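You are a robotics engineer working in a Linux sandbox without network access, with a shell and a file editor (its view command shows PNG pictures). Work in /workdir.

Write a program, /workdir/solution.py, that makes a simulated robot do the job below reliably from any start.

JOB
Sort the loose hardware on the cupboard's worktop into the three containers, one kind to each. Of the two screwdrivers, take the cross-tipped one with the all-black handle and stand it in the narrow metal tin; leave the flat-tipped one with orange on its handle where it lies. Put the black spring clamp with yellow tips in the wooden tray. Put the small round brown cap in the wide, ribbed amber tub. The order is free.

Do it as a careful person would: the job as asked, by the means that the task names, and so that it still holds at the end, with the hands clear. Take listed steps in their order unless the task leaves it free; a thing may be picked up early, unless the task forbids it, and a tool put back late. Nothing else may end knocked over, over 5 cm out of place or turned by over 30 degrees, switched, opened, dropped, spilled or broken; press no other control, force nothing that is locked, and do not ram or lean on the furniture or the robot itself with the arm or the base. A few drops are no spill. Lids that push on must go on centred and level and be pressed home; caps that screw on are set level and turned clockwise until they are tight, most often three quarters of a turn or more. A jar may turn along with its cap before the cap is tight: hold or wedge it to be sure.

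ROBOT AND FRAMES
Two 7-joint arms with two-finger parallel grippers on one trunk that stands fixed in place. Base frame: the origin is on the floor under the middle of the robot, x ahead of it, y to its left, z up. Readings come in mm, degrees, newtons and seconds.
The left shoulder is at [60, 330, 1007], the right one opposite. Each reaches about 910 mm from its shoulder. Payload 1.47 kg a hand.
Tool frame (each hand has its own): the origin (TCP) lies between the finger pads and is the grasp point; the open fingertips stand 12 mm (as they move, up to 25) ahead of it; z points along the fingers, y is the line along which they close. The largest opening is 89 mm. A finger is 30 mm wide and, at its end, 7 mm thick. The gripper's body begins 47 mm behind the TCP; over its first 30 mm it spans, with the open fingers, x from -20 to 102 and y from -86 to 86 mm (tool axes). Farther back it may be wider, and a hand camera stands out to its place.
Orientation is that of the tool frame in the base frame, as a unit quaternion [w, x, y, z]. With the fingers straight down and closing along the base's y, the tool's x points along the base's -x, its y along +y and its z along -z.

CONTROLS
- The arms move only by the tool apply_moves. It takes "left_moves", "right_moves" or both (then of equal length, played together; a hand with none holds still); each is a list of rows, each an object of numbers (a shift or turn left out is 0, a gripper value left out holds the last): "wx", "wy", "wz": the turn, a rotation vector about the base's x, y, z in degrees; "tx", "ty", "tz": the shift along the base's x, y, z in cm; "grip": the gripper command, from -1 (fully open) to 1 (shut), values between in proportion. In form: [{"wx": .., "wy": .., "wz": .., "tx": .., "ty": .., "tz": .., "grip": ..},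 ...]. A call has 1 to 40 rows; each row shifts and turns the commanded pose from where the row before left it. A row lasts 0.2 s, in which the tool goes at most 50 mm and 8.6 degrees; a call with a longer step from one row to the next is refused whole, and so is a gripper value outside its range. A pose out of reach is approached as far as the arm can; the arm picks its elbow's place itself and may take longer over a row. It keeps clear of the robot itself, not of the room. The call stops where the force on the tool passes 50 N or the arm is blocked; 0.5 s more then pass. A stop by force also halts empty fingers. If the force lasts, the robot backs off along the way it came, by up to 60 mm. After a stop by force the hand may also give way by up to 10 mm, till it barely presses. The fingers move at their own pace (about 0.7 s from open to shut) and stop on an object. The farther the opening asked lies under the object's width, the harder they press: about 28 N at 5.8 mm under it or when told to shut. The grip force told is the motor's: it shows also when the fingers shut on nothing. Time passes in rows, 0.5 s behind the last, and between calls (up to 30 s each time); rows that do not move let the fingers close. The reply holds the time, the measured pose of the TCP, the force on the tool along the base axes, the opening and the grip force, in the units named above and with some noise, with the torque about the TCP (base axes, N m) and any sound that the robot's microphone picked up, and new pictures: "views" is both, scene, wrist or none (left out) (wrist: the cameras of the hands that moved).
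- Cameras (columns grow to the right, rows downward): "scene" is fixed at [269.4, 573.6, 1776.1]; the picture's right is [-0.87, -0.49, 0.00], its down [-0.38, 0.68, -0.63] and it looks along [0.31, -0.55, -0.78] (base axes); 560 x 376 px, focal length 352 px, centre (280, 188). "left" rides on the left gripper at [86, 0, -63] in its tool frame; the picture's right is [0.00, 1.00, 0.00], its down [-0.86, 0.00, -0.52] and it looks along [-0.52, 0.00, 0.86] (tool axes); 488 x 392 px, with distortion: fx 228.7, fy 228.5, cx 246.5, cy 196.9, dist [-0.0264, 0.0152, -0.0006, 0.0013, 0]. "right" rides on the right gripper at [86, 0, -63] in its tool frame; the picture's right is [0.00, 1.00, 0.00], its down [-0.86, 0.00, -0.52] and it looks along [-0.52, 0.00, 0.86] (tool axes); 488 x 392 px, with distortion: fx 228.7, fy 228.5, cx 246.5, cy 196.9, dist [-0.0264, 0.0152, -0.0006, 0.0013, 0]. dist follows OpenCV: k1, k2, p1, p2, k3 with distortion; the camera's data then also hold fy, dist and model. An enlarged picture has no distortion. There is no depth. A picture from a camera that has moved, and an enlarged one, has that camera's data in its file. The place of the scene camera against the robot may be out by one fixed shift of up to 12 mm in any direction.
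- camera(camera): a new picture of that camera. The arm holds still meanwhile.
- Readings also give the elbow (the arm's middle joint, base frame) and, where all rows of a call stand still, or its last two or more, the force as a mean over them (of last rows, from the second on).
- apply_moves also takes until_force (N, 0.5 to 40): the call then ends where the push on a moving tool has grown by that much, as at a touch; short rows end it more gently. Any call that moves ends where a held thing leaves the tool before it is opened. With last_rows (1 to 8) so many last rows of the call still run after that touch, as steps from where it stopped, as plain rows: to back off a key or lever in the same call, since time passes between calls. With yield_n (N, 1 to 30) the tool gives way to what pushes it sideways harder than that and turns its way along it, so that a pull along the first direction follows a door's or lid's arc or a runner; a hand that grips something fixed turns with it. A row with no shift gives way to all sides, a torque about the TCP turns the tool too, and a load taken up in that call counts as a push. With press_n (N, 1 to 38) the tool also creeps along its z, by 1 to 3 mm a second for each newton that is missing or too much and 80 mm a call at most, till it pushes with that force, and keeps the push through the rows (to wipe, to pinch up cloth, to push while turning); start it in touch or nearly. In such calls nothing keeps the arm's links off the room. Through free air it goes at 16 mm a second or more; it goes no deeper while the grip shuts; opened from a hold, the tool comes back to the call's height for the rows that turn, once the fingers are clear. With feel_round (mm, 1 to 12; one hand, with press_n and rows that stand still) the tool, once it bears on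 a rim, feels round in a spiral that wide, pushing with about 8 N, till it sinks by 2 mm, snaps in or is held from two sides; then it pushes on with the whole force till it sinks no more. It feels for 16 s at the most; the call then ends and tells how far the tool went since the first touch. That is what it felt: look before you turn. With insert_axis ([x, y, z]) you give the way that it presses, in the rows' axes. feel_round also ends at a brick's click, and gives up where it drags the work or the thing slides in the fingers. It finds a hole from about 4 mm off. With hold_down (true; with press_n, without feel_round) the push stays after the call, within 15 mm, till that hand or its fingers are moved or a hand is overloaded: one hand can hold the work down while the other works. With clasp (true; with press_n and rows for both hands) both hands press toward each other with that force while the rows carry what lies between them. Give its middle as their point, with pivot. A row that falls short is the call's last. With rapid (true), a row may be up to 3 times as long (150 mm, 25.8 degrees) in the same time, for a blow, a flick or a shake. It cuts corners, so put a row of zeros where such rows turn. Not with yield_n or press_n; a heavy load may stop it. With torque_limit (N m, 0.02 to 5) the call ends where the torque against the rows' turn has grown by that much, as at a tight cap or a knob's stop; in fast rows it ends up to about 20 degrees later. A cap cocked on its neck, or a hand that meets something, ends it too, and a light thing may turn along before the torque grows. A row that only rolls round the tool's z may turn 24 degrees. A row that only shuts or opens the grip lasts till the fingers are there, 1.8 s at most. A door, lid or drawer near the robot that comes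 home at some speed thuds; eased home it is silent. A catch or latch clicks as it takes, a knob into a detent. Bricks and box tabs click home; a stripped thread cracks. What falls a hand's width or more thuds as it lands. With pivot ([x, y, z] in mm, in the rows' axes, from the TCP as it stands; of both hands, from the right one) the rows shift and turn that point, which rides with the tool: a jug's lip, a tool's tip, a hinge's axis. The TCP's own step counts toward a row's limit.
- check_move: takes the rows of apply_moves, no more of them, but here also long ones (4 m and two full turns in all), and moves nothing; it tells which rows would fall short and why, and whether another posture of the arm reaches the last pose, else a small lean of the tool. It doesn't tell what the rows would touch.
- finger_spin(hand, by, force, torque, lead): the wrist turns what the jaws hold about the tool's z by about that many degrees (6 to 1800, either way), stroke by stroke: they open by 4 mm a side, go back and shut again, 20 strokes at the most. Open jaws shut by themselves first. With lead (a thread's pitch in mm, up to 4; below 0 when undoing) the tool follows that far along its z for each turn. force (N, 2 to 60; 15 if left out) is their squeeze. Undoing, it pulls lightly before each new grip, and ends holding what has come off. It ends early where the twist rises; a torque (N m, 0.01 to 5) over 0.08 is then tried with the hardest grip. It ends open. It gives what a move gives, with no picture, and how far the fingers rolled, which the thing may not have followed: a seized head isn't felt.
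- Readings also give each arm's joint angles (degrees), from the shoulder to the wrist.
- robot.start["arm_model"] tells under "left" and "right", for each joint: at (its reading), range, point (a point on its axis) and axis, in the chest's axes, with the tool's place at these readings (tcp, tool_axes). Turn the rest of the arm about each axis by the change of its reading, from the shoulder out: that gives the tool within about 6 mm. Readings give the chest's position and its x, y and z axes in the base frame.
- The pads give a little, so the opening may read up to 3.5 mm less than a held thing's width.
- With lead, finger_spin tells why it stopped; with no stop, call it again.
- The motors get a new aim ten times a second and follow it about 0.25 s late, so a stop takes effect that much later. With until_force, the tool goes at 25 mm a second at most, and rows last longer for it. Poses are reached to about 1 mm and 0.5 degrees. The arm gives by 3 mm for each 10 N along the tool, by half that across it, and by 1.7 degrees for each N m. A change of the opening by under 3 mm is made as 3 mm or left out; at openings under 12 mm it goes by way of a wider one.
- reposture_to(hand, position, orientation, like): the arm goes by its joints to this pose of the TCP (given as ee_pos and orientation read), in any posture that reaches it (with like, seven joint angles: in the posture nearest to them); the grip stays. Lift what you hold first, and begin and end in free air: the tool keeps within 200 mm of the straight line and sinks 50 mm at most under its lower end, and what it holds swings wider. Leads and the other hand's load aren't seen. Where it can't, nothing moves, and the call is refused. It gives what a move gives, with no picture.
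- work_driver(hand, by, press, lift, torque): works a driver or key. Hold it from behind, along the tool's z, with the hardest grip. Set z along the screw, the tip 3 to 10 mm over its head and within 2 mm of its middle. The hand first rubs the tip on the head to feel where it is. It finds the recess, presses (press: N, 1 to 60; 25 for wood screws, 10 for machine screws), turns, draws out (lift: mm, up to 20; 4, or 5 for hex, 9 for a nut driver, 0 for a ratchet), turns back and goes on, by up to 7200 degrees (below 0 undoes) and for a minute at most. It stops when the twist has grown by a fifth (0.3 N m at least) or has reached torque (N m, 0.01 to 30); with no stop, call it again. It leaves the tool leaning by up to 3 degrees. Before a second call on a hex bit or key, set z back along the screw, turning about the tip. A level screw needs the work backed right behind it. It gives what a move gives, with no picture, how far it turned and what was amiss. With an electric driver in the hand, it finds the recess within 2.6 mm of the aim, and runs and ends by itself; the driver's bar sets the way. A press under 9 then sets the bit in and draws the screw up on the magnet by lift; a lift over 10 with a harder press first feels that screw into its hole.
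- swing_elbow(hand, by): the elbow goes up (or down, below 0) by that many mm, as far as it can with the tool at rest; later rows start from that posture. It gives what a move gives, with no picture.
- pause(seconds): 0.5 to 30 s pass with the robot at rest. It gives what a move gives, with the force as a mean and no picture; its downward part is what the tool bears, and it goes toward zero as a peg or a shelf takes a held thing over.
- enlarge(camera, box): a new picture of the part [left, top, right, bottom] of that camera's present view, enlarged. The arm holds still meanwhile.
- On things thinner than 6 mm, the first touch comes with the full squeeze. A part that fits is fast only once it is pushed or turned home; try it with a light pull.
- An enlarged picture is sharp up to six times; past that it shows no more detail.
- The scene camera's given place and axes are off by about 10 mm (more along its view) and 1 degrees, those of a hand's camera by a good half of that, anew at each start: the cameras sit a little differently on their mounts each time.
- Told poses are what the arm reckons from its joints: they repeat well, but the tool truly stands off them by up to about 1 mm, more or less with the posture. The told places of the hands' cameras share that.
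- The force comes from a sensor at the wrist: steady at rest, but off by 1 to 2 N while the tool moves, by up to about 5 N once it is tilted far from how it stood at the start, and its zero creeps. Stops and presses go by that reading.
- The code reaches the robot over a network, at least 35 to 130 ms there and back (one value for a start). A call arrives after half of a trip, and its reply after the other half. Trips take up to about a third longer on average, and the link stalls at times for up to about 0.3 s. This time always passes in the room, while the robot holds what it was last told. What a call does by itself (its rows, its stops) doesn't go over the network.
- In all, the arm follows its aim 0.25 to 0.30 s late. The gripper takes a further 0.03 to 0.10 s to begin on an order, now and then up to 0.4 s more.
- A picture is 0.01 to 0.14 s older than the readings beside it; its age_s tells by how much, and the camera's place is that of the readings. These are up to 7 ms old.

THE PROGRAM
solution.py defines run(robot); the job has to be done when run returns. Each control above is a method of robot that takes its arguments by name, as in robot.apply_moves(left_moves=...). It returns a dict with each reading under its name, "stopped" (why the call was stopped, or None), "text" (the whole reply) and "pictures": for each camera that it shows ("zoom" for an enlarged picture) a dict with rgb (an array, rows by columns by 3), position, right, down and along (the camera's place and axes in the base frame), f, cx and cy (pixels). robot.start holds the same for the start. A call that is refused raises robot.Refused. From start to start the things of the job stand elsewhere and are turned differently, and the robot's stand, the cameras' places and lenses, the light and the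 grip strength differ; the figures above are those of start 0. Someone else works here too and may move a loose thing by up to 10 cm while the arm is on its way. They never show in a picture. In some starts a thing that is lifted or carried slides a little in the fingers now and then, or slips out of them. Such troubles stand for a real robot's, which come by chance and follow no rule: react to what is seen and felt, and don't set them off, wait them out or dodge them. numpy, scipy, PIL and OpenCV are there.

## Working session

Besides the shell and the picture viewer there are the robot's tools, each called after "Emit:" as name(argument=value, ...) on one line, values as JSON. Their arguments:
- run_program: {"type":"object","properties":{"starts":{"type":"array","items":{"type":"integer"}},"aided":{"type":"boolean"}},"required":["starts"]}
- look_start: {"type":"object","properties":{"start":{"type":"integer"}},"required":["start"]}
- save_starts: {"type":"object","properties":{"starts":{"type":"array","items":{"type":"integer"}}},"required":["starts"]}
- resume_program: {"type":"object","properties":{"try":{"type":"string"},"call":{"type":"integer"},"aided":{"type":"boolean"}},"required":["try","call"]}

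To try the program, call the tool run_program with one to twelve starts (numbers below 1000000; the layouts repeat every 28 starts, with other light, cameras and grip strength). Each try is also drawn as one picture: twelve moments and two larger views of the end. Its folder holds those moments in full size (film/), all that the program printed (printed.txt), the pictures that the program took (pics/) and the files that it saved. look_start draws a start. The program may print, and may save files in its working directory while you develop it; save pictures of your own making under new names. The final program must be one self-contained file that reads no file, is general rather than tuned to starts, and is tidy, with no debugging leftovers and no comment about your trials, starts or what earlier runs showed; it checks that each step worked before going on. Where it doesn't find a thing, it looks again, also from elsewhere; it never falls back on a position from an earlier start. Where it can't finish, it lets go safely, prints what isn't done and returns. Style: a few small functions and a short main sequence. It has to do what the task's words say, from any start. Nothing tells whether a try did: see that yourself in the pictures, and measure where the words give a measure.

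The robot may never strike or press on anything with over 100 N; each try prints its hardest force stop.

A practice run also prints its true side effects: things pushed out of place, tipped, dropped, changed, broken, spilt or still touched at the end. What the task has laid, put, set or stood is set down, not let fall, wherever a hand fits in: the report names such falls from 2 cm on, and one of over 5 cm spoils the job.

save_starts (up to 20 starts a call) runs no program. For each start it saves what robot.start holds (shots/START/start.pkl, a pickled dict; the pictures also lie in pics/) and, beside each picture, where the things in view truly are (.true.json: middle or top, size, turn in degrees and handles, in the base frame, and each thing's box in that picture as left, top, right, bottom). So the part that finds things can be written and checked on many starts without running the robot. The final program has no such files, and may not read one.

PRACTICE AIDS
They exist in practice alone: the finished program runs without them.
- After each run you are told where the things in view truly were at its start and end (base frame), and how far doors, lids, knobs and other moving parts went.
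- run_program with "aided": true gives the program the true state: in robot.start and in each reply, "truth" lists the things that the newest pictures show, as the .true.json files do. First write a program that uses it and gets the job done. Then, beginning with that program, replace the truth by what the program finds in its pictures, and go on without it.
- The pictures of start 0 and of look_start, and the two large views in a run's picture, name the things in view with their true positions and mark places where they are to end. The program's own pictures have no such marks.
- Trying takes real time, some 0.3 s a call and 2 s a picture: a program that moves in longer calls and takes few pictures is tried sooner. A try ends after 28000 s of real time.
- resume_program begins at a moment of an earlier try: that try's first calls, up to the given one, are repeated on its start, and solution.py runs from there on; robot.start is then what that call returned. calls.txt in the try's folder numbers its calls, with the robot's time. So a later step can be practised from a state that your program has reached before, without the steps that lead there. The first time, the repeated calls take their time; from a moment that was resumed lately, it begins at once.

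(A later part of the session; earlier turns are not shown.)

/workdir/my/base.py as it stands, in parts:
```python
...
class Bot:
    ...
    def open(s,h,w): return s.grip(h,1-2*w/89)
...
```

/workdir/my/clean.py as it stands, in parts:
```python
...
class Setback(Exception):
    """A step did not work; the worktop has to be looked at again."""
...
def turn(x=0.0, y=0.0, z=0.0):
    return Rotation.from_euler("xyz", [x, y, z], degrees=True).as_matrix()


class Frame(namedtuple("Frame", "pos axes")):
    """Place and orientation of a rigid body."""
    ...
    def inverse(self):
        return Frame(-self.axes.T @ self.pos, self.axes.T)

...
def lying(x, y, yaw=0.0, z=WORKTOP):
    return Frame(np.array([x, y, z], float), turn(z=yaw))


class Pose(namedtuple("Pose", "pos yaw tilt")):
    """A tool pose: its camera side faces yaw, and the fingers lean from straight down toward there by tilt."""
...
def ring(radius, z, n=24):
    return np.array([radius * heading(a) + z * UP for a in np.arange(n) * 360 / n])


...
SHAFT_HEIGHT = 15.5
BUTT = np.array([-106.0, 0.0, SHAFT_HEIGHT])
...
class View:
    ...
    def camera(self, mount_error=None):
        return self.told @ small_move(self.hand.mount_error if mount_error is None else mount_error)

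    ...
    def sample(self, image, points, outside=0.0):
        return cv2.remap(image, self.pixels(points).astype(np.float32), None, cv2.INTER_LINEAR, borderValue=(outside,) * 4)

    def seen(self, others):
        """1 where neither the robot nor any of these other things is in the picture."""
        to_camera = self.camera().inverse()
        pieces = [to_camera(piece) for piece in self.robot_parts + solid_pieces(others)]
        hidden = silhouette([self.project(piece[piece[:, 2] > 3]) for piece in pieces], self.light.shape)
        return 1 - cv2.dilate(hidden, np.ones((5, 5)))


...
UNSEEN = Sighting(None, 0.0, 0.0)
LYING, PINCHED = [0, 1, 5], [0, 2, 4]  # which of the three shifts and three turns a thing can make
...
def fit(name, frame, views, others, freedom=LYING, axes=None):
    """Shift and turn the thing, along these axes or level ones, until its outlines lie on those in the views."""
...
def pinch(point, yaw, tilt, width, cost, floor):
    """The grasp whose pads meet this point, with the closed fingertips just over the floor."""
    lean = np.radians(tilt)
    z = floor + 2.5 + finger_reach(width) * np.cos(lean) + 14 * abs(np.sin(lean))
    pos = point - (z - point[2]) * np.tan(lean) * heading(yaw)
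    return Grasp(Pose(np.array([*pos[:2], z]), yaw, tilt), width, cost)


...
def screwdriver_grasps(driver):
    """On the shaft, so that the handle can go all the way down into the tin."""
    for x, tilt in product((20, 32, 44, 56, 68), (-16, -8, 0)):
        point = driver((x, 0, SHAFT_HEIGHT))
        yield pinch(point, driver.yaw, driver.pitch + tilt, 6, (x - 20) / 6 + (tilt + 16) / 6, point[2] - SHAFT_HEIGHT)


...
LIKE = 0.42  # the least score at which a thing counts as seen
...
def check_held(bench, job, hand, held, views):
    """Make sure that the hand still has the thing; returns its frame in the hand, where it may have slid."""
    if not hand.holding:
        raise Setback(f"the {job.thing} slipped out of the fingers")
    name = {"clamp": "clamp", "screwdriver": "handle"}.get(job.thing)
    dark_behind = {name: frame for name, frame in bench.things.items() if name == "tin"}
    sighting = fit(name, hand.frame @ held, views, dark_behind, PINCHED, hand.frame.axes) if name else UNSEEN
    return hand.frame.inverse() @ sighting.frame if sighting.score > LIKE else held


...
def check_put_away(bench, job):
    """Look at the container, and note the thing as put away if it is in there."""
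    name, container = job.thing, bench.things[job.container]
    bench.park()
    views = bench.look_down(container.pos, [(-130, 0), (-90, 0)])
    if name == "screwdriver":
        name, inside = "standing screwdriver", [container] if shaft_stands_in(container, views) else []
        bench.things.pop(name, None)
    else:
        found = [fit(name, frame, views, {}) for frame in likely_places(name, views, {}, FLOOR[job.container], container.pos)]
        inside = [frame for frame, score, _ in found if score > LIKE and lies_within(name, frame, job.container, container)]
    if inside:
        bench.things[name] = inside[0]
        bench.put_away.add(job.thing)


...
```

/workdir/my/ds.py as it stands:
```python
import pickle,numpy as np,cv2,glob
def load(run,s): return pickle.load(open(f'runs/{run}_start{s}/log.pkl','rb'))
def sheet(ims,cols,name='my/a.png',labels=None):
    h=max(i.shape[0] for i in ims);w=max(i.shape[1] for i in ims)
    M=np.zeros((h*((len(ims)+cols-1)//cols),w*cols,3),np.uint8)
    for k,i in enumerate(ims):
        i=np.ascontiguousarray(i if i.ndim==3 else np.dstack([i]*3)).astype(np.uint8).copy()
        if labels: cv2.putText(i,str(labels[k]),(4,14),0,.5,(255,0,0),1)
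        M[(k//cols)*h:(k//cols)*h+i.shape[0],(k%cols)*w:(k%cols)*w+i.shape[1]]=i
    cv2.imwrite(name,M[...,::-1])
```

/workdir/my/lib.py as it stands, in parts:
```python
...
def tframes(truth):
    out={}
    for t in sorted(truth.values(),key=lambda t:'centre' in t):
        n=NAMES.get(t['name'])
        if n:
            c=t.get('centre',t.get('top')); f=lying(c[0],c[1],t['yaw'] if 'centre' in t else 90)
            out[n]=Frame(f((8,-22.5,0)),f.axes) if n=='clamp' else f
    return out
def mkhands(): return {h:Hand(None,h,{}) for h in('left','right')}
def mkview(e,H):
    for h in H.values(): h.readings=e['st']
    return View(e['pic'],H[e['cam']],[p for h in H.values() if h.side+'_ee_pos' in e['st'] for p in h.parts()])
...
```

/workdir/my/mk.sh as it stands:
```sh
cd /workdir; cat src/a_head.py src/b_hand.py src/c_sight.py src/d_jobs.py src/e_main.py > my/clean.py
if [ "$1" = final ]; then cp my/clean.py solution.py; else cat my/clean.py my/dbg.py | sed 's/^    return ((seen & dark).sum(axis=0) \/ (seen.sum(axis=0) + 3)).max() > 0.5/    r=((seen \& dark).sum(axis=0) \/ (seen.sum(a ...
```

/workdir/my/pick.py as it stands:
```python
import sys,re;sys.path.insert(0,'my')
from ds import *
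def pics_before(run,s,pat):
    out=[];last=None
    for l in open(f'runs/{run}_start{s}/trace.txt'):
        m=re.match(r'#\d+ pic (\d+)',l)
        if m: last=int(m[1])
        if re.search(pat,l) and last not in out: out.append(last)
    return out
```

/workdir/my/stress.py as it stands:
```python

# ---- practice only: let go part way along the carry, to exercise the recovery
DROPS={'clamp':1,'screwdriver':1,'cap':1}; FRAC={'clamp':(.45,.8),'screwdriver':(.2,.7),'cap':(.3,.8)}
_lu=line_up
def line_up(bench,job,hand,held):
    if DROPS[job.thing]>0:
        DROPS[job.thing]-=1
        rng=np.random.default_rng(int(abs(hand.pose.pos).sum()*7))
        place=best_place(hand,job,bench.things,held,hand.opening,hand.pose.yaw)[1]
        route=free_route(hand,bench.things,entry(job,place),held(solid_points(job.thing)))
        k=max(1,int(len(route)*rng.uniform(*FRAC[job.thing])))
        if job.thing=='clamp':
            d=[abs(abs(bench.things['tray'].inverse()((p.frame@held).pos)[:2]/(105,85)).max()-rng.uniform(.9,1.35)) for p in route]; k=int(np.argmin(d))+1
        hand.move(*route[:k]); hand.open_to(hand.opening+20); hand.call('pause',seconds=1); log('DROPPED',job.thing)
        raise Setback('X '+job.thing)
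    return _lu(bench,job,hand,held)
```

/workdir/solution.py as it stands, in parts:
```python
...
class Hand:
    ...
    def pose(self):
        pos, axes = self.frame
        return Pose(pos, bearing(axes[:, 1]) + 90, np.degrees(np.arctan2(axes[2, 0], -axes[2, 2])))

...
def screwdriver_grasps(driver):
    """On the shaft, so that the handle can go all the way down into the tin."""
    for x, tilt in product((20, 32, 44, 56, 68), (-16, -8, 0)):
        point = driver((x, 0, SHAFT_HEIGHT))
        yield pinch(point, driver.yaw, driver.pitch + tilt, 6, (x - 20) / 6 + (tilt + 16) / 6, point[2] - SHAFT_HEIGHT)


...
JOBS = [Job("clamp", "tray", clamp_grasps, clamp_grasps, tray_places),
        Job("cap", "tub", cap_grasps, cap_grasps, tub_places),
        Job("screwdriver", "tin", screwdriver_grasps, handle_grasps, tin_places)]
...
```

View /workdir/my/a.png

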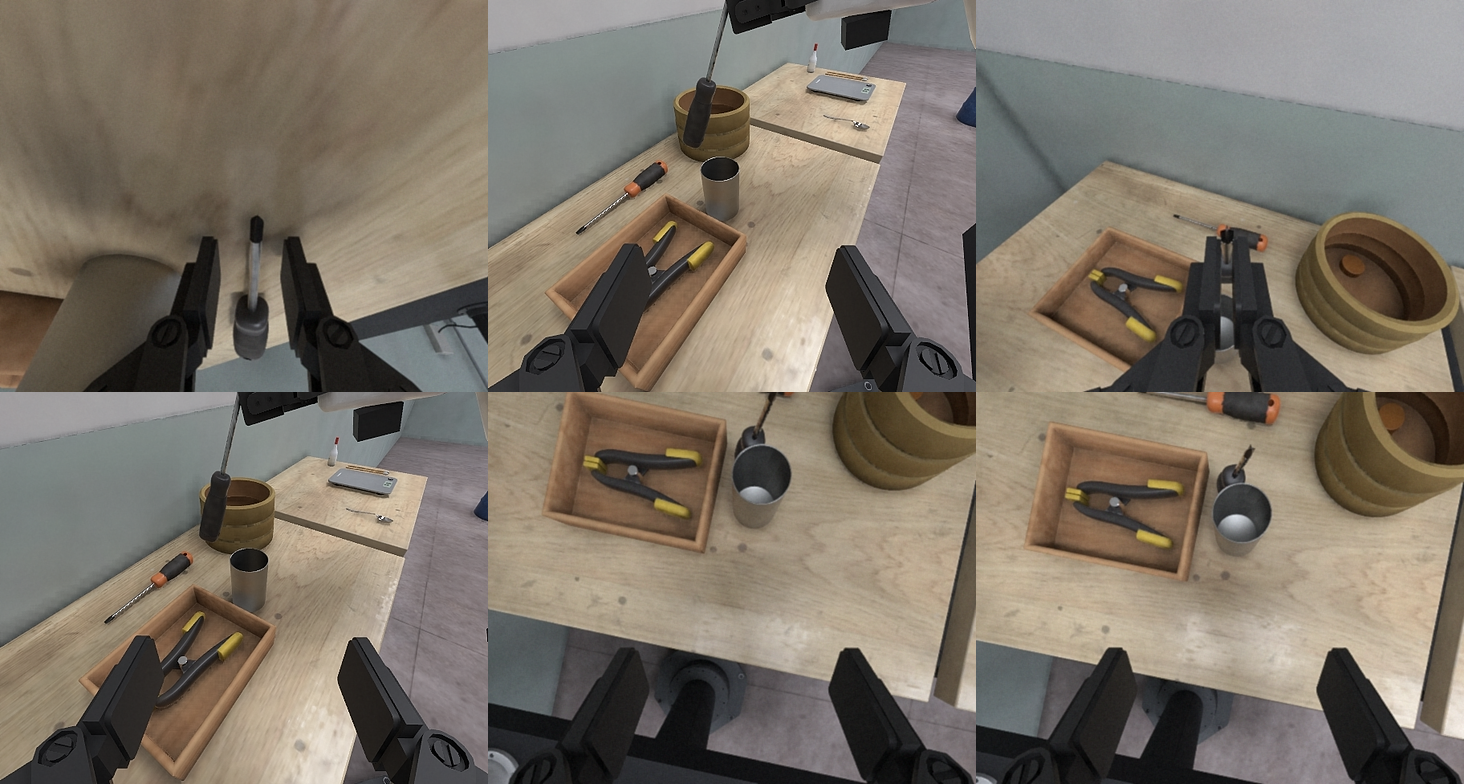

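```bash
cd /workdir && cat > my/ed.py <<'EOF'
import glob
SRC=sorted(glob.glob('/workdir/src/*.py'))
def rep(old,new):
    ps=[p for p in SRC if old in open(p).read()]
    assert len(ps)==1 and open(ps[0]).read().count(old)==1,(len(ps),old)
    s=open(ps[0]).read(); open(ps[0],'w').write(s.replace(old,new))
EOF
python - <<'EOF'
exec(open('my/ed.py').read())
rep('''    """On the shaft, so that the handle can go all the way down into the tin."""
    for x, tilt in product((20, 32, 44, 56, 68), (-16, -8, 0)):
        point = driver((x, 0, SHAFT_HEIGHT))
        yield pinch(point, driver.yaw, driver.pitch + tilt, 6, (x - 20) / 6 + (tilt + 16) / 6, point[2] - SHAFT_HEIGHT)
''','''    """On the shaft, so that the handle can go all the way down into the tin, but near the handle, lest that sags."""
    for x, tilt in product((20, 30, 40), (-16, -8, 0)):
        point = driver((x, 0, SHAFT_HEIGHT))
        yield pinch(point, driver.yaw, driver.pitch + tilt, 6, (x - 20) / 4 + (tilt + 16) / 6, point[2] - SHAFT_HEIGHT)
''')
rep('''    name = {"clamp": "clamp", "screwdriver": "handle"}.get(job.thing)
    dark_behind = {name: frame for name, frame in bench.things.items() if name == "tin"}
    sighting = fit(name, hand.frame @ held, views, dark_behind, PINCHED, hand.frame.axes) if name else UNSEEN
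    return hand.frame.inverse() @ sighting.frame if sighting.score > LIKE else held
''','''    if job.thing == "cap" or not views:
        return held
    part = "handle" if job.thing == "screwdriver" else job.thing
    dark_behind = {name: frame for name, frame in bench.things.items() if name == "tin"}
    for sag in (0, 10, -10, 20, -20, 30, 40):
        frame, score, _ = fit(part, hand.frame @ Frame(np.zeros(3), turn(y=sag)) @ held, views, dark_behind, PINCHED, hand.frame.axes)
        if score > LIKE:
            return hand.frame.inverse() @ frame
    if job.thing == "screwdriver":
        raise Setback("the screwdriver is not seen in the fingers")
    return held
''')
rep('''[(-130, 0), (-90, 0)]''','''[(-125, 50), (-95, -50)]''')
EOF
sh my/mk.sh; cat my/lib.py | sed -n 14,18p
cat > my/t15.py <<'EOF'
exec(open('my/lib.py').read())
L=load('014',27); H=mkhands()
for e in L:
    if 'cal' in e: H[e['cam']].mount_error=e['cal']
for e in L[:8]: mkview(e,H)
e=[e for e in L if e['n']==312][0]; v=mkview(e,H); h=H['right']
held=Pose(np.array([592,-168,881.]),-63,-16).frame.inverse()@lying(559,-104,-63)
for sag in (0,10,-10,20,-20,30,40):
    f,s,_=fit('handle',h.frame@Frame(np.zeros(3),turn(y=sag))@held,[v],{'tin':lying(640,-89)},PINCHED,h.frame.axes)
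    print(sag,round(s,2),f(BUTT).round(),round(f.pitch))
EOF
python my/t15.py; rm -f trace.txt
for f in runs/01[134]_start*/trace.txt; do echo -n "$(echo $f | sed 's/.*start//;s/\/.*//'):$(grep 'g=1.00' $f | sed 's/.* w [0-9.]* \([0-9.]*\) F.*/\1/' | tail -1) "; done
```

```text
1055 my/clean.py
def mkhands(): return {h:Hand(None,h,{}) for h in('left','right')}
def mkview(e,H):
    for h in H.values(): h.readings=e['st']
    return View(e['pic'],H[e['cam']],[p for h in H.values() if h.side+'_ee_pos' in e['st'] for p in h.parts()])
def err(f,t,n):
0 0.01 [ 602. -104.  998.] 86
10 0.03 [ 593. -108. 1008.] 67
-10 0.0 [ 613. -100.  981.] 81
20 0.66 [705. -61. 981.] 71
-20 0.02 [ 579. -114.  986.] 61
30 0.67 [705. -61. 981.] 71
40 0.0 [ 799.  -22. 1114.] 27
15:27.2 17:27.2 18:27.2 20:27.6 21:27.6 22:28.1 6:20.3 8:20.6 10:24.6 17:27.1 18:27.4 22:27.3 23:24.5 24:20.6 25:24.5 26:27.4 27:21.3 4:27.5 8:20.8 1:21.1 2:26.6 27:22.3 3:27.7 
```

```bash
cd /workdir && cat > my/stress40.py <<'EOF'

def _g40(driver):
    for g in screwdriver_grasps(driver):
        x=driver.inverse()(g.pose.pos)[0]
        yield g._replace(cost=g.cost+(60-x))
JOBS[2]=JOBS[2]._replace(grasps=_g40)
EOF
sh my/mk.sh && cat my/stress.py my/stress40.py >> solution.py; cat > my/sum.py <<'EOF'
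import sys,glob,re
for d in sorted(glob.glob(f'runs/{sys.argv[1]}_start*'),key=lambda p:int(p.split('start')[1])):
    print('==',d.split('start')[1])
    for l in open(d+'/trace.txt'):
        if l.startswith('PLAN'): print(re.sub(r'(\.\d)\d+',r'\1',l[5:]).strip())
        elif l.startswith('SHAFT'): print(l.strip())
        elif 'check_held' in l and 'handle' in l: print('  ',l[13:].split(' by')[0])
        elif l.startswith('SETBACK'): print('  sb',l[8:90].strip())
EOF
```

```text
1055 my/clean.py
```

Emit:
run_program(starts=[27,24,6,8], aided=true)

```text
start 27: the program ran to its end; ended at 635 s after 432 calls; force stops 0; side effects: none; picture: runs/015_start27/film.png
truly, at the start (base frame, mm): cross screwdriver middle [530.0, -65.0, 865.0], turned -87.0 degrees; swab tin top [640.0, -88.0, 853.0], turned 90.0 degrees; spring clamp middle [459.0, 253.0, 863.0], turned 76.0 degrees; wooden tray top [660.0, 92.0, 858.0], turned 88.0 degrees; lid middle [520.0, -238.0, 858.0], turned 90.0 degrees; wax tub top [812.0, -251.0, 862.0], turned 151.0 degrees; swab tin middle [640.0, -88.0, 900.0], turned 90.0 degrees; wooden tray middle [660.0, 92.0, 875.0], turned 90.0 degrees
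truly, at the end (base frame, mm): cross screwdriver middle [634.0, -90.0, 955.0], turned -153.0 degrees; swab tin top [640.0, -88.0, 853.0], turned 90.0 degrees; spring clamp middle [630.0, 97.0, 871.0], turned 90.0 degrees; wooden tray top [660.0, 92.0, 858.0], turned 88.0 degrees; lid middle [858.0, -248.0, 870.0], turned 99.0 degrees; wax tub top [813.0, -251.0, 862.0], turned 150.0 degrees; teaspoon middle [550.0, -550.0, 857.0], turned 170.0 degrees
truly, parts that move: left glue cupboard door turns from 0 (shut) to 108 (open) degrees: 0 at the start, 0 to 0 on the way, 0 at the end; right glue cupboard door turns from 0 (shut) to 108 (open) degrees: 0 at the start, 0 to 0 on the way, 0 at the end
sb: X clamp
sb: X cap
sb: X screwdriver
sb: the right hand did not arrive (stopped in row 7 ..slip

start 24: the program ran to its end; ended at 639 s after 474 calls; force stops 0; side effects: none; picture: runs/015_start24/film.png
truly, at the start (base frame, mm): cross screwdriver middle [460.0, -84.0, 865.0], turned 90.0 degrees; swab tin top [590.0, -104.0, 853.0], turned 90.0 degrees; spring clamp middle [437.0, 227.0, 863.0], turned -49.0 degrees; wooden tray top [610.0, 76.0, 858.0], turned 88.0 degrees; lid middle [470.0, -254.0, 858.0], turned 90.0 degrees; swab tin middle [590.0, -104.0, 900.0], turned 90.0 degrees; amber glue tub middle [630.0, -264.0, 907.0], turned 90.0 degrees; wooden tray middle [610.0, 76.0, 875.0], turned 90.0 degrees
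truly, at the end (base frame, mm): cross screwdriver middle [589.0, -103.0, 955.0], turned 25.0 degrees; swab tin top [590.0, -104.0, 853.0], turned 90.0 degrees; spring clamp middle [630.0, 72.0, 871.0], turned -92.0 degrees; wooden tray top [610.0, 76.0, 858.0], turned 88.0 degrees; lid middle [510.0, -263.0, 858.0], turned 86.0 degrees; wax tub top [630.0, -264.0, 862.0], turned 90.0 degrees; teaspoon middle [500.0, -500.0, 857.0], turned 170.0 degrees; amber glue tub middle [630.0, -264.0, 907.0], turned 90.0 degrees
truly, parts that move: left glue cupboard door turns from 0 (shut) to 108 (open) degrees: 0 at the start, 0 to 0 on the way, 0 at the end; right glue cupboard door turns from 0 (shut) to 108 (open) degrees: 0 at the start, 0 to 0 on the way, 0 at the end
sb: X clamp
sb: X cap
sb: the cap is no longer where it lay
sb: the cap is no longer where it lay
sb: the cap is no longer where it lay
sb: the cap is no longer where it lay
sb: the cap is no longer where it lay
sb: X screwdriver
sb: the cap is no longer where it lay
sb: the cap is no longer where it lay
sb: the cap is no longer where it lay
sb: the cap is no longer where it lay
sb: the cap is no longer where it lay
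sb: the cap is no longer where it lay
Not done: the cap is not in the tub (the cap is no longer where it lay).

start 6: the program ran to its end; ended at 479 s after 332 calls; force stops 0; side effects: none; picture: runs/015_start6/film.png
truly, at the start (base frame, mm): cross screwdriver middle [450.0, -180.0, 865.0], turned 95.0 degrees; swab tin top [654.0, -50.0, 853.0], turned 90.0 degrees; spring clamp middle [494.0, 262.0, 863.0], turned 148.0 degrees; wooden tray top [674.0, 130.0, 858.0], turned 88.0 degrees; lid middle [534.0, -200.0, 858.0], turned 90.0 degrees; swab tin middle [654.0, -50.0, 900.0], turned 90.0 degrees
truly, at the end (base frame, mm): cross screwdriver middle [649.0, -52.0, 955.0], turned -153.0 degrees; swab tin top [653.0, -50.0, 853.0], turned 90.0 degrees; spring clamp middle [646.0, 133.0, 871.0], turned 89.0 degrees; wooden tray top [674.0, 130.0, 858.0], turned 88.0 degrees; lid middle [762.0, -269.0, 870.0], turned 86.0 degrees; wax tub top [727.0, -273.0, 862.0], turned 36.0 degrees; teaspoon middle [500.0, -550.0, 857.0], turned 170.0 degrees
truly, parts that move: left glue cupboard door turns from 0 (shut) to 108 (open) degrees: 0 at the start, 0 to 0 on the way, 0 at the end; right glue cupboard door turns from 0 (shut) to 108 (open) degrees: 0 at the start, 0 to 0 on the way, 0 at the end
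sb: X clamp
sb: X cap
sb: the right hand did not arrive (stopped in row 5 ..slip

start 8: the program ran to its end; ended at 863 s after 602 calls; force stops 0; side effects: none; picture: runs/015_start8/film.png
truly, at the start (base frame, mm): cross screwdriver middle [517.0, 77.0, 865.0], turned 79.0 degrees; swab tin top [640.0, 42.0, 853.0], turned 90.0 degrees; spring clamp middle [463.0, 283.0, 864.0], turned -89.0 degrees; wooden tray top [660.0, 222.0, 858.0], turned 88.0 degrees; lid middle [520.0, -108.0, 858.0], turned 90.0 degrees; wax tub top [787.0, -156.0, 862.0], turned -128.0 degrees; swab tin middle [640.0, 42.0, 900.0], turned 90.0 degrees
truly, at the end (base frame, mm): cross screwdriver middle [632.0, 44.0, 955.0], turned 162.0 degrees; swab tin top [640.0, 42.0, 853.0], turned 90.0 degrees; spring clamp middle [628.0, 225.0, 871.0], turned -90.0 degrees; wooden tray top [660.0, 222.0, 858.0], turned 88.0 degrees; lid middle [666.0, -140.0, 858.0], turned 90.0 degrees; wax tub top [787.0, -156.0, 862.0], turned -128.0 degrees; teaspoon middle [550.0, -550.0, 857.0], turned 170.0 degrees
truly, parts that move: left glue cupboard door turns from 0 (shut) to 108 (open) degrees: 0 at the start, 0 to 0 on the way, 0 at the end; right glue cupboard door turns from 0 (shut) to 108 (open) degrees: 0 at the start, 0 to 0 on the way, 0 at the end
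sb: X clamp
sb: X cap
sb: the cap is no longer where it lay
sb: the cap is no longer where it lay
sb: the cap is no longer where it lay
sb: the cap is no longer where it lay
sb: the cap is no longer where it lay
sb: X screwdriver
sb: the screwdriver or the tin was not found
sb: the screwdriver or the tin was not found
sb: the cap is no longer where it lay
sb: the cap is no longer where it lay
sb: the cap is no longer where it lay
sb: the cap is no longer where it lay
sb: the cap is no longer where it lay
sb: the cap is no longer where it lay
Not done: the cap is not in the tub (the cap is no longer where it lay).
```

```bash
cd /workdir && python my/sum.py 015
```

```text
== 6
clamp tray left [496 285 876 328 12] 58.0 84.0 -> [667 145 884 -90 12]
  sb X clamp
clamp tray left [612 194 916 298 24] 60.7 78.7 -> [673 148 893 270 46]
cap tub right [531 -200 880 0 17] 38 64 -> [745 -273 892 5 17]
  sb X cap
cap tub right [591 -219 880 0 25] 38 64 -> [755 -272 892 5 25]
screwdriver tin right [448 -130 880 95 -16] 6 32 -> [641 -56 1003 25 74]
  sb the right hand did not arrive (stopped in row 5 (right hand): the held thing left
SHAFT 0.47
screwdriver tin right [504 -85 880 75 -16] 6 32 -> [641 -57 1003 25 74]
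   0.89/0.8 [671 -42 1074 49] d [-7 0 -3 0 1 0] 
SHAFT 0.85
== 8
clamp tray left [439 276 876 -89 12] 58.0 84.0 -> [650 216 884 270 12]
  sb X clamp
clamp tray left [482 242 876 -102 12] 58.0 84.0 -> [649 216 884 271 12]
cap tub right [515 -110 880 15 21] 38 64 -> [807 -151 892 13 21]
  sb X cap
cap tub right [659 -141 880 0 25] 38 64 -> [815 -151 892 13 25]
  sb the cap is no longer where it lay
cap tub right [659 -141 880 0 25] 38 64 -> [815 -151 892 13 25]
  sb the cap is no longer where it lay
cap tub right [659 -142 880 0 25] 38 64 -> [815 -151 892 13 25]
  sb the cap is no longer where it lay
cap tub right [659 -142 880 0 25] 38 64 -> [815 -150 892 13 25]
  sb the cap is no longer where it lay
cap tub right [659 -141 880 0 25] 38 64 -> [815 -150 892 13 25]
  sb the cap is no longer where it lay
screwdriver tin left [526 120 880 78 -16] 6 16 -> [625 50 1003 -26 74]
  sb X screwdriver
SHAFT 0.27
  sb the screwdriver or the tin was not found
SHAFT 0.30
  sb the screwdriver or the tin was not found
SHAFT 0.27
screwdriver first place right [541 61 879 10 30] 32 58 -> [505 21 883 77 34]
SHAFT 0.30
screwdriver tin left [532 127 880 77 -16] 6 24 -> [625 49 1003 -26 74]
   0.86/0.8 [656 33 1076 155] d [-5 0 -5 0 -2 0] 
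SHAFT 0.83
cap tub right [659 -141 880 0 25] 38 64 -> [815 -151 892 13 25]
  sb the cap is no longer where it lay
cap tub right [659 -141 880 0 25] 38 64 -> [815 -151 892 13 25]
  sb the cap is no longer where it lay
cap tub right [659 -141 880 0 25] 38 64 -> [815 -151 892 13 25]
  sb the cap is no longer where it lay
cap tub right [659 -142 880 0 25] 38 64 -> [815 -151 892 13 25]
  sb the cap is no longer where it lay
cap tub right [659 -141 880 0 25] 38 64 -> [815 -150 892 13 25]
  sb the cap is no longer where it lay
cap tub right [660 -141 880 0 25] 38 64 -> [815 -151 892 13 25]
  sb the cap is no longer where it lay
== 24
clamp tray left [426 209 876 -49 12] 58.0 84.0 -> [611 69 884 270 12]
  sb X clamp
clamp tray left [440 191 880 -62 12] 20.0 46.0 -> [588 124 888 270 12]
cap tub right [469 -257 880 45 17] 38 64 -> [651 -263 892 6 17]
  sb X cap
cap tub right [505 -264 880 0 25] 38 64 -> [660 -262 892 6 25]
  sb the cap is no longer where it lay
cap tub right [505 -264 880 0 25] 38 64 -> [660 -262 892 7 25]
  sb the cap is no longer where it lay
cap tub right [505 -264 880 0 25] 38 64 -> [660 -262 892 6 25]
  sb the cap is no longer where it lay
cap tub right [505 -264 880 0 25] 38 64 -> [660 -262 892 6 25]
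  sb the cap is no longer where it lay
cap tub right [505 -264 880 0 25] 38 64 -> [660 -262 892 6 25]
  sb the cap is no longer where it lay
screwdriver tin right [463 -35 880 89 -16] 6 32 -> [576 -111 1003 23 74]
  sb X screwdriver
SHAFT 0.47
screwdriver tin right [471 -3 880 59 -16] 6 32 -> [576 -110 1003 23 74]
   0.74/0.9 [612 -94 1075 -165] d [-6 0 -9 0 -3 0] 
   0.75/0.9 [604 -98 1080 63] d [-1 0 0 0 1 0] 
SHAFT 0.62
cap tub right [505 -264 880 0 25] 38 64 -> [660 -261 892 7 25]
  sb the cap is no longer where it lay
cap tub right [505 -264 880 0 25] 38 64 -> [660 -261 892 7 25]
  sb the cap is no longer where it lay
cap tub right [505 -264 880 0 25] 38 64 -> [660 -262 892 6 25]
  sb the cap is no longer where it lay
cap tub right [505 -264 880 0 25] 38 64 -> [660 -261 892 7 25]
  sb the cap is no longer where it lay
cap tub right [505 -264 880 0 25] 38 64 -> [660 -261 892 7 25]
  sb the cap is no longer where it lay
cap tub right [505 -263 880 0 25] 38 64 -> [660 -261 892 7 25]
  sb the cap is no longer where it lay
== 27
clamp tray left [484 263 876 255 12] 58.0 84.0 -> [651 110 884 270 12]
  sb X clamp
clamp tray left [525 202 877 266 12] 56.0 66.0 -> [651 125 885 -90 12]
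cap tub right [513 -240 880 0 25] 38 64 -> [837 -250 892 6 25]
  sb X cap
cap tub right [616 -251 880 0 29] 38 64 -> [846 -249 892 6 29]
screwdriver tin right [533 -115 880 -87 -16] 6 32 -> [625 -96 1003 23 74]
  sb X screwdriver
SHAFT 0.46
screwdriver first place right [531 -64 883 -57 15] 32 58 -> [534 -123 883 94 15]
SHAFT 0.44
screwdriver tin right [531 -29 880 92 -16] 6 16 -> [625 -95 1003 23 74]
  sb the right hand did not arrive (stopped in row 7 (right hand): the held thing left
SHAFT 0.46
screwdriver tin right [549 -34 879 80 -8] 6 24 -> [627 -95 981 23 82]
   0.68/0.8 [658 -81 1074 42] d [-7 0 -6 0 2 0] 
SHAFT 0.86
```

```bash
cd /workdir && for s in 24 8; do grep -B7 -m1 "SETBACK the cap is no" runs/015_start$s/trace.txt | cut -c1-120; done; cat > my/v2.py <<'EOF'
exec(open('my/lib.py').read()); exec(open('my/pick.py').read())
ims=[]
for s in (24,8):
    L=load('015',s); i=pics_before('015',s,'SETBACK the cap is no')[0]; ims+=[L[k]['pic']['rgb'] for k in (i-2,i-1,i)]
sheet(ims,3)
EOF
python my/v2.py; rm -f trace.txt
```

```text
#204 t=281.4 r n=1 g=-0.44  [470 -269 1092] j [20 -36 -9 140 -13 46 15] el [-60 -383 1274] w 63.7 0.1 F [0.7, 0.1, 0.5] 
#206 t=283.4 r n=7   [505 -264 980] j [19 -20 -9 144 -13 32 19] el [14 -355 1300] w 63.7 0.1 F [0.9, -0.1, 0.7] 
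#207 pic 52 right
  fit cap 0.91/0.5 [512 -264 850 0] d [1 0 0 0 0 0] err[-1 -2 0] by check_still_there
#208 t=288.8 r n=23  uf [505 -264 881] j [15 -8 -7 151 -20 13 26] el [74 -333 1304] w 63.7 0.1 F [1.0, -0.2, 0.8] 
#209 pic 53 right
  fit cap 0.39/0.6 [534 -263 850 0] d [23 1 0 0 0 0] err[2 -24 0] by check_still_there
SETBACK the cap is no longer where it lay
PLAN cap tub right [659 -141 880 0 25] 38 64 -> [815 -151 892 13 25]
#192 t=273.4 r n=1 g=-0.44  [624 -148 1090] j [10 0 9 109 -8 41 15] el [109 -313 1300] w 64.0 0.1 F [-0.1, -1.2, -2.3] 
#194 t=275.3 r n=6   [659 -141 980] j [13 15 7 105 -17 38 31] el [180 -296 1277] w 64.0 0.0 F [-0.5, -1.1, -1.7] 
#195 pic 48 right
  fit cap 0.89/0.8 [666 -141 850 0] d [1 0 0 0 0 0] err[-1 0 0] by check_still_there
#196 t=280.6 r n=23  uf [659 -140 881] j [14 22 4 111 -22 24 36] el [214 -286 1258] w 64.0 0.0 F [-0.2, -1.0, -1.8] 
#197 pic 49 right
SETBACK the cap is no longer where it lay
```

View /workdir/my/a.png

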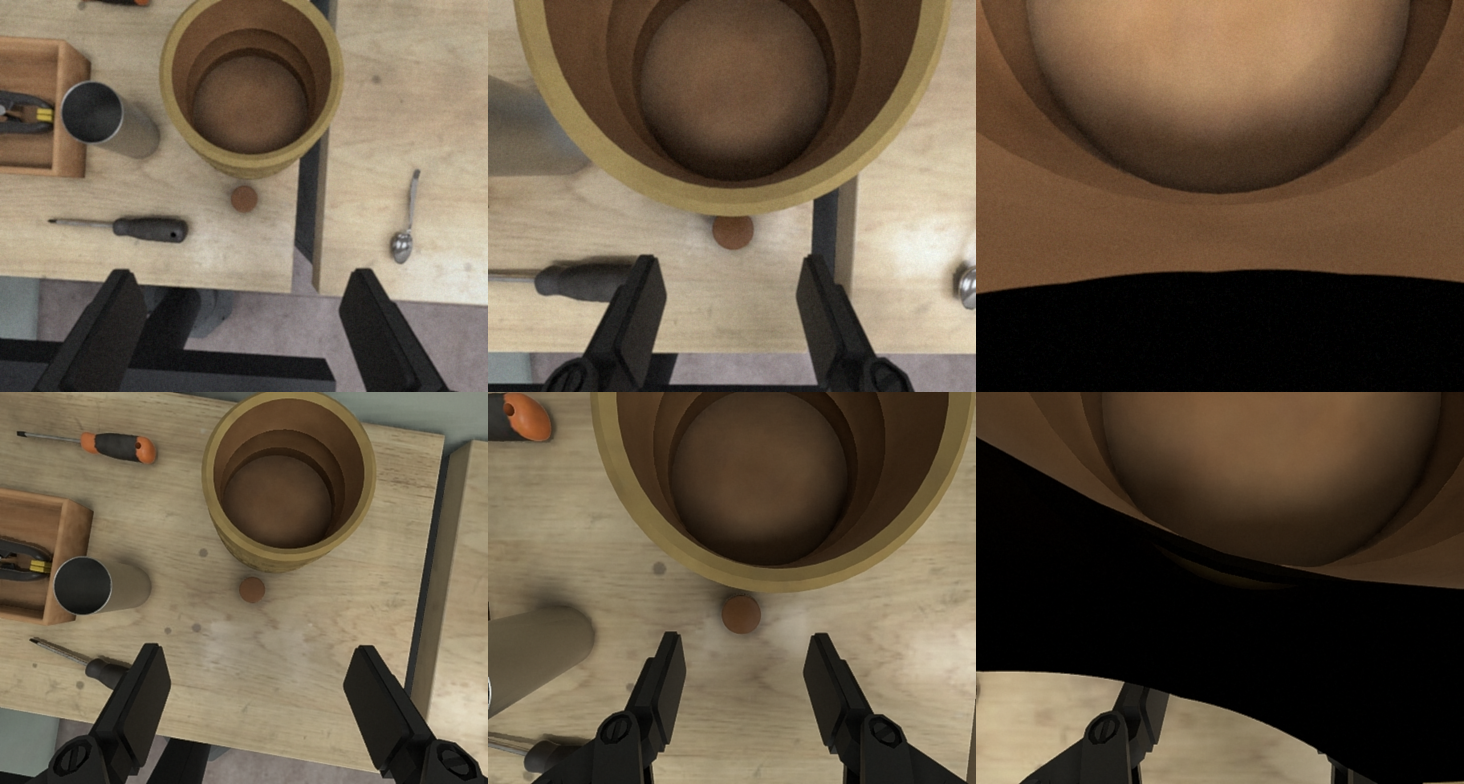

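```bash
cd /workdir && cat > my/v2.py <<'EOF'
exec(open('my/lib.py').read()); exec(open('my/pick.py').read())
ims=[]
L=load('015',24)
for i in pics_before('015',24,'SHAFT'): ims+=[L[k]['pic']['rgb'] for k in (i-1,i)]
L=load('015',8); i=pics_before('015',8,'was not found')[0]; print(i,L[i]['truth']['screwdriver'],L[i]['truth']['tin']['top'] if 'top' in L[i]['truth']['tin'] else '')
ims+=[L[k]['pic']['rgb'] for k in (i-6,i-2)]
sheet(ims,3)
EOF
python my/v2.py; rm -f trace.txt; awk '/DROPPED screwdriver/{f=1} /first place/{f=0} f' runs/015_start8/trace.txt | grep "fit screwdriver\|SETBACK" | awk '$3+0>0.4 || /SETBACK/' | cut -c1-100
```

```text
79 {'name': 'cross screwdriver', 'centre': [600.0, 70.0, 865.0], 'size': [204.0, 34.0, 31.0], 'yaw': 9.0, 'tilt': 22, 'foot_top_z': [844.0, 886.0], 'handles': [[544.0, 61.0, 865.0]]} 
SETBACK X screwdriver
  fit screwdriver 0.42/1.0 [816 -395 850 175] d [7 0 0 0 0 -1] err[140 -493 166] by locate
  fit screwdriver 0.66/0.9 [603 75 850 11] d [7 5 0 0 0 3] err[4 4 2] by locate
  fit screwdriver 0.70/0.9 [602 72 843 10] d [5 2 -7 0 3 2]  by locate
  fit screwdriver 0.58/0.9 [599 78 861 15] d [0 4 -15 -1 -28 4]  by locate
  fit screwdriver 0.56/0.9 [600 80 867 16] d [-5 5 -10 1 0 4]  by locate
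SETBACK the screwdriver or the tin was not found
  fit screwdriver 0.43/1.0 [770 -397 850 176] d [46 1 0 0 0 0] err[95 -488 167] by locate
  fit screwdriver 0.43/1.0 [676 -397 850 5] d [-11 5 0 0 0 5] err[2 -473 -4] by locate
  fit screwdriver 0.60/0.8 [597 75 850 12] d [-5 7 0 0 0 4] err[-2 5 3] by locate
  fit screwdriver 0.61/0.8 [602 74 846 10] d [0 5 -4 0 2 2]  by locate
  fit screwdriver 0.46/0.8 [599 84 865 21] d [6 9 -9 -2 -29 9]  by locate
  fit screwdriver 0.46/0.8 [599 84 864 21] d [-1 9 -14 3 0 9]  by locate
SETBACK the screwdriver or the tin was not found
  fit screwdriver 0.71/0.9 [602 73 850 10] d [0 4 0 0 0 2] err[3 3 1] by locate
  fit screwdriver 0.76/0.9 [599 72 841 11] d [-4 3 -9 0 -5 3]  by locate
  fit screwdriver 0.73/0.9 [599 72 850 11] d [4 -1 -26 0 -25 1]  by locate
  fit screwdriver 0.73/0.9 [600 72 849 10] d [-10 -1 -28 0 6 0]  by locate
  fit screwdriver 0.76/0.9 [601 72 850 10] d [-2 -1 0 0 0 0] err[1 1 1] by locate
  fit screwdriver 0.78/0.9 [599 72 851 10] d [-4 -1 1 0 -5 0]  by locate
  fit screwdriver 0.73/0.9 [600 72 868 10] d [1 0 -8 0 -30 0]  by locate
  fit screwdriver 0.69/0.9 [601 72 875 10] d [-1 0 -2 0 -3 0]  by locate
  fit screwdriver 0.65/0.9 [602 72 850 10] d [1 0 0 0 0 0] err[2 1 1] by locate
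  fit screwdriver 0.76/0.9 [600 72 842 10] d [-1 0 -8 0 4 0]  by locate
  fit screwdriver 0.76/0.9 [599 72 843 10] d [6 1 -32 0 -12 0]  by locate
  fit screwdriver 0.76/0.9 [599 72 842 10] d [-12 0 -34 0 19 0]  by locate
```

View /workdir/my/a.png

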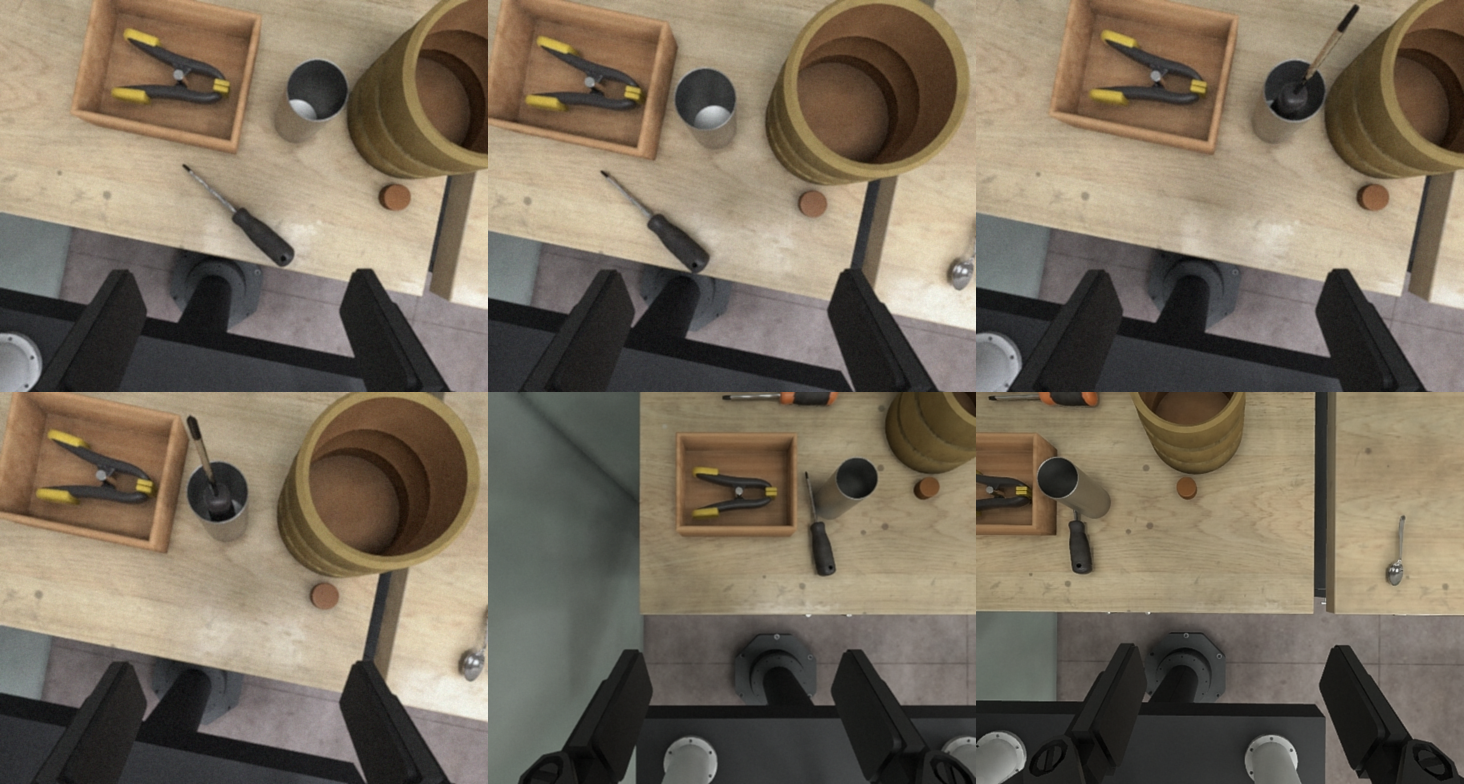

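```bash
cd /workdir && cat > my/t16.py <<'EOF'
exec(open('my/lib.py').read()); exec(open('my/pick.py').read())
import glob
out={0:[],1:[]}
for d in sorted(glob.glob('runs/01[1345]_start*')):
    run,s=d[5:8],int(d.split('start')[1]); L=load(run,s); H=mkhands()
    for e in L[:8]:
        if 'cal' in e: H[e['cam']].mount_error=e['cal']
    for e in (L[0],L[4]): mkview(e,H)
    n={0:0,1:0}
    for e in L:
        if 'tin' not in e['truth'] or 'screwdriver' not in e['truth']: continue
        T=tframes(e['truth']); tin=T['tin']; c=np.array(e['pic']['position']); off=np.hypot(*(c-tin.pos)[:2])
        if off>0.42*(c[2]-850) or c[2]<1150 or e['st'][e['cam']+'_width']<80: continue
        sd=e['truth']['screwdriver']['centre']; inside=int(sd[2]>940 and np.hypot(*(sd-tin.pos)[:2])<20)
        if n[inside]>=3: continue
        v=mkview(e,H); eye=v.camera().pos
        floor=tin(np.vstack([ring(r,3) for r in (4,9,14,19)]))
        mouth=floor+(eye-floor)*(tin.pos[2]+100-floor[:,2:])/(eye[2]-floor[:,2:])
        ok=np.linalg.norm((mouth-tin.pos)[:,:2],axis=1)<25
        if ok.sum()<8 or v.sample(v.seen({}),floor[None]).min()<0.9: continue
        l=v.sample(v.light,floor[ok][None]); n[inside]+=1
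        out[inside].append((round(float(np.median(l)),2),round(float(np.percentile(l,80)),2),int(off/(c[2]-850)*340),f'{run}/{s}'))
for k in out:
    a=sorted(out[k]); print(k,len(a),a[:4],a[len(a)//2],a[-4:])
EOF
python my/t16.py; rm -f trace.txt
```

```text
0 78 [(-0.64, -0.44, 120, '014/2'), (-0.61, -0.38, 25, '015/6'), (-0.58, -0.32, 93, '015/6'), (-0.57, -0.31, 94, '011/6')] (-0.35, -0.15, 67, '015/27') [(-0.06, 0.05, 112, '013/23'), (-0.04, 0.02, 118, '013/4'), (0.05, 0.14, 114, '013/22'), (0.05, 0.15, 114, '011/22')]
1 31 [(-2.75, -1.18, 74, '011/8'), (-2.64, -2.44, 121, '011/8'), (-2.25, -1.33, 91, '011/17'), (-2.24, -1.87, 89, '013/26')] (-1.91, -1.14, 91, '011/17') [(-1.19, -1.02, 91, '013/17'), (-1.17, -0.99, 92, '011/8'), (-1.13, -0.82, 92, '014/1'), (-1.12, -0.96, 93, '011/15')]
```

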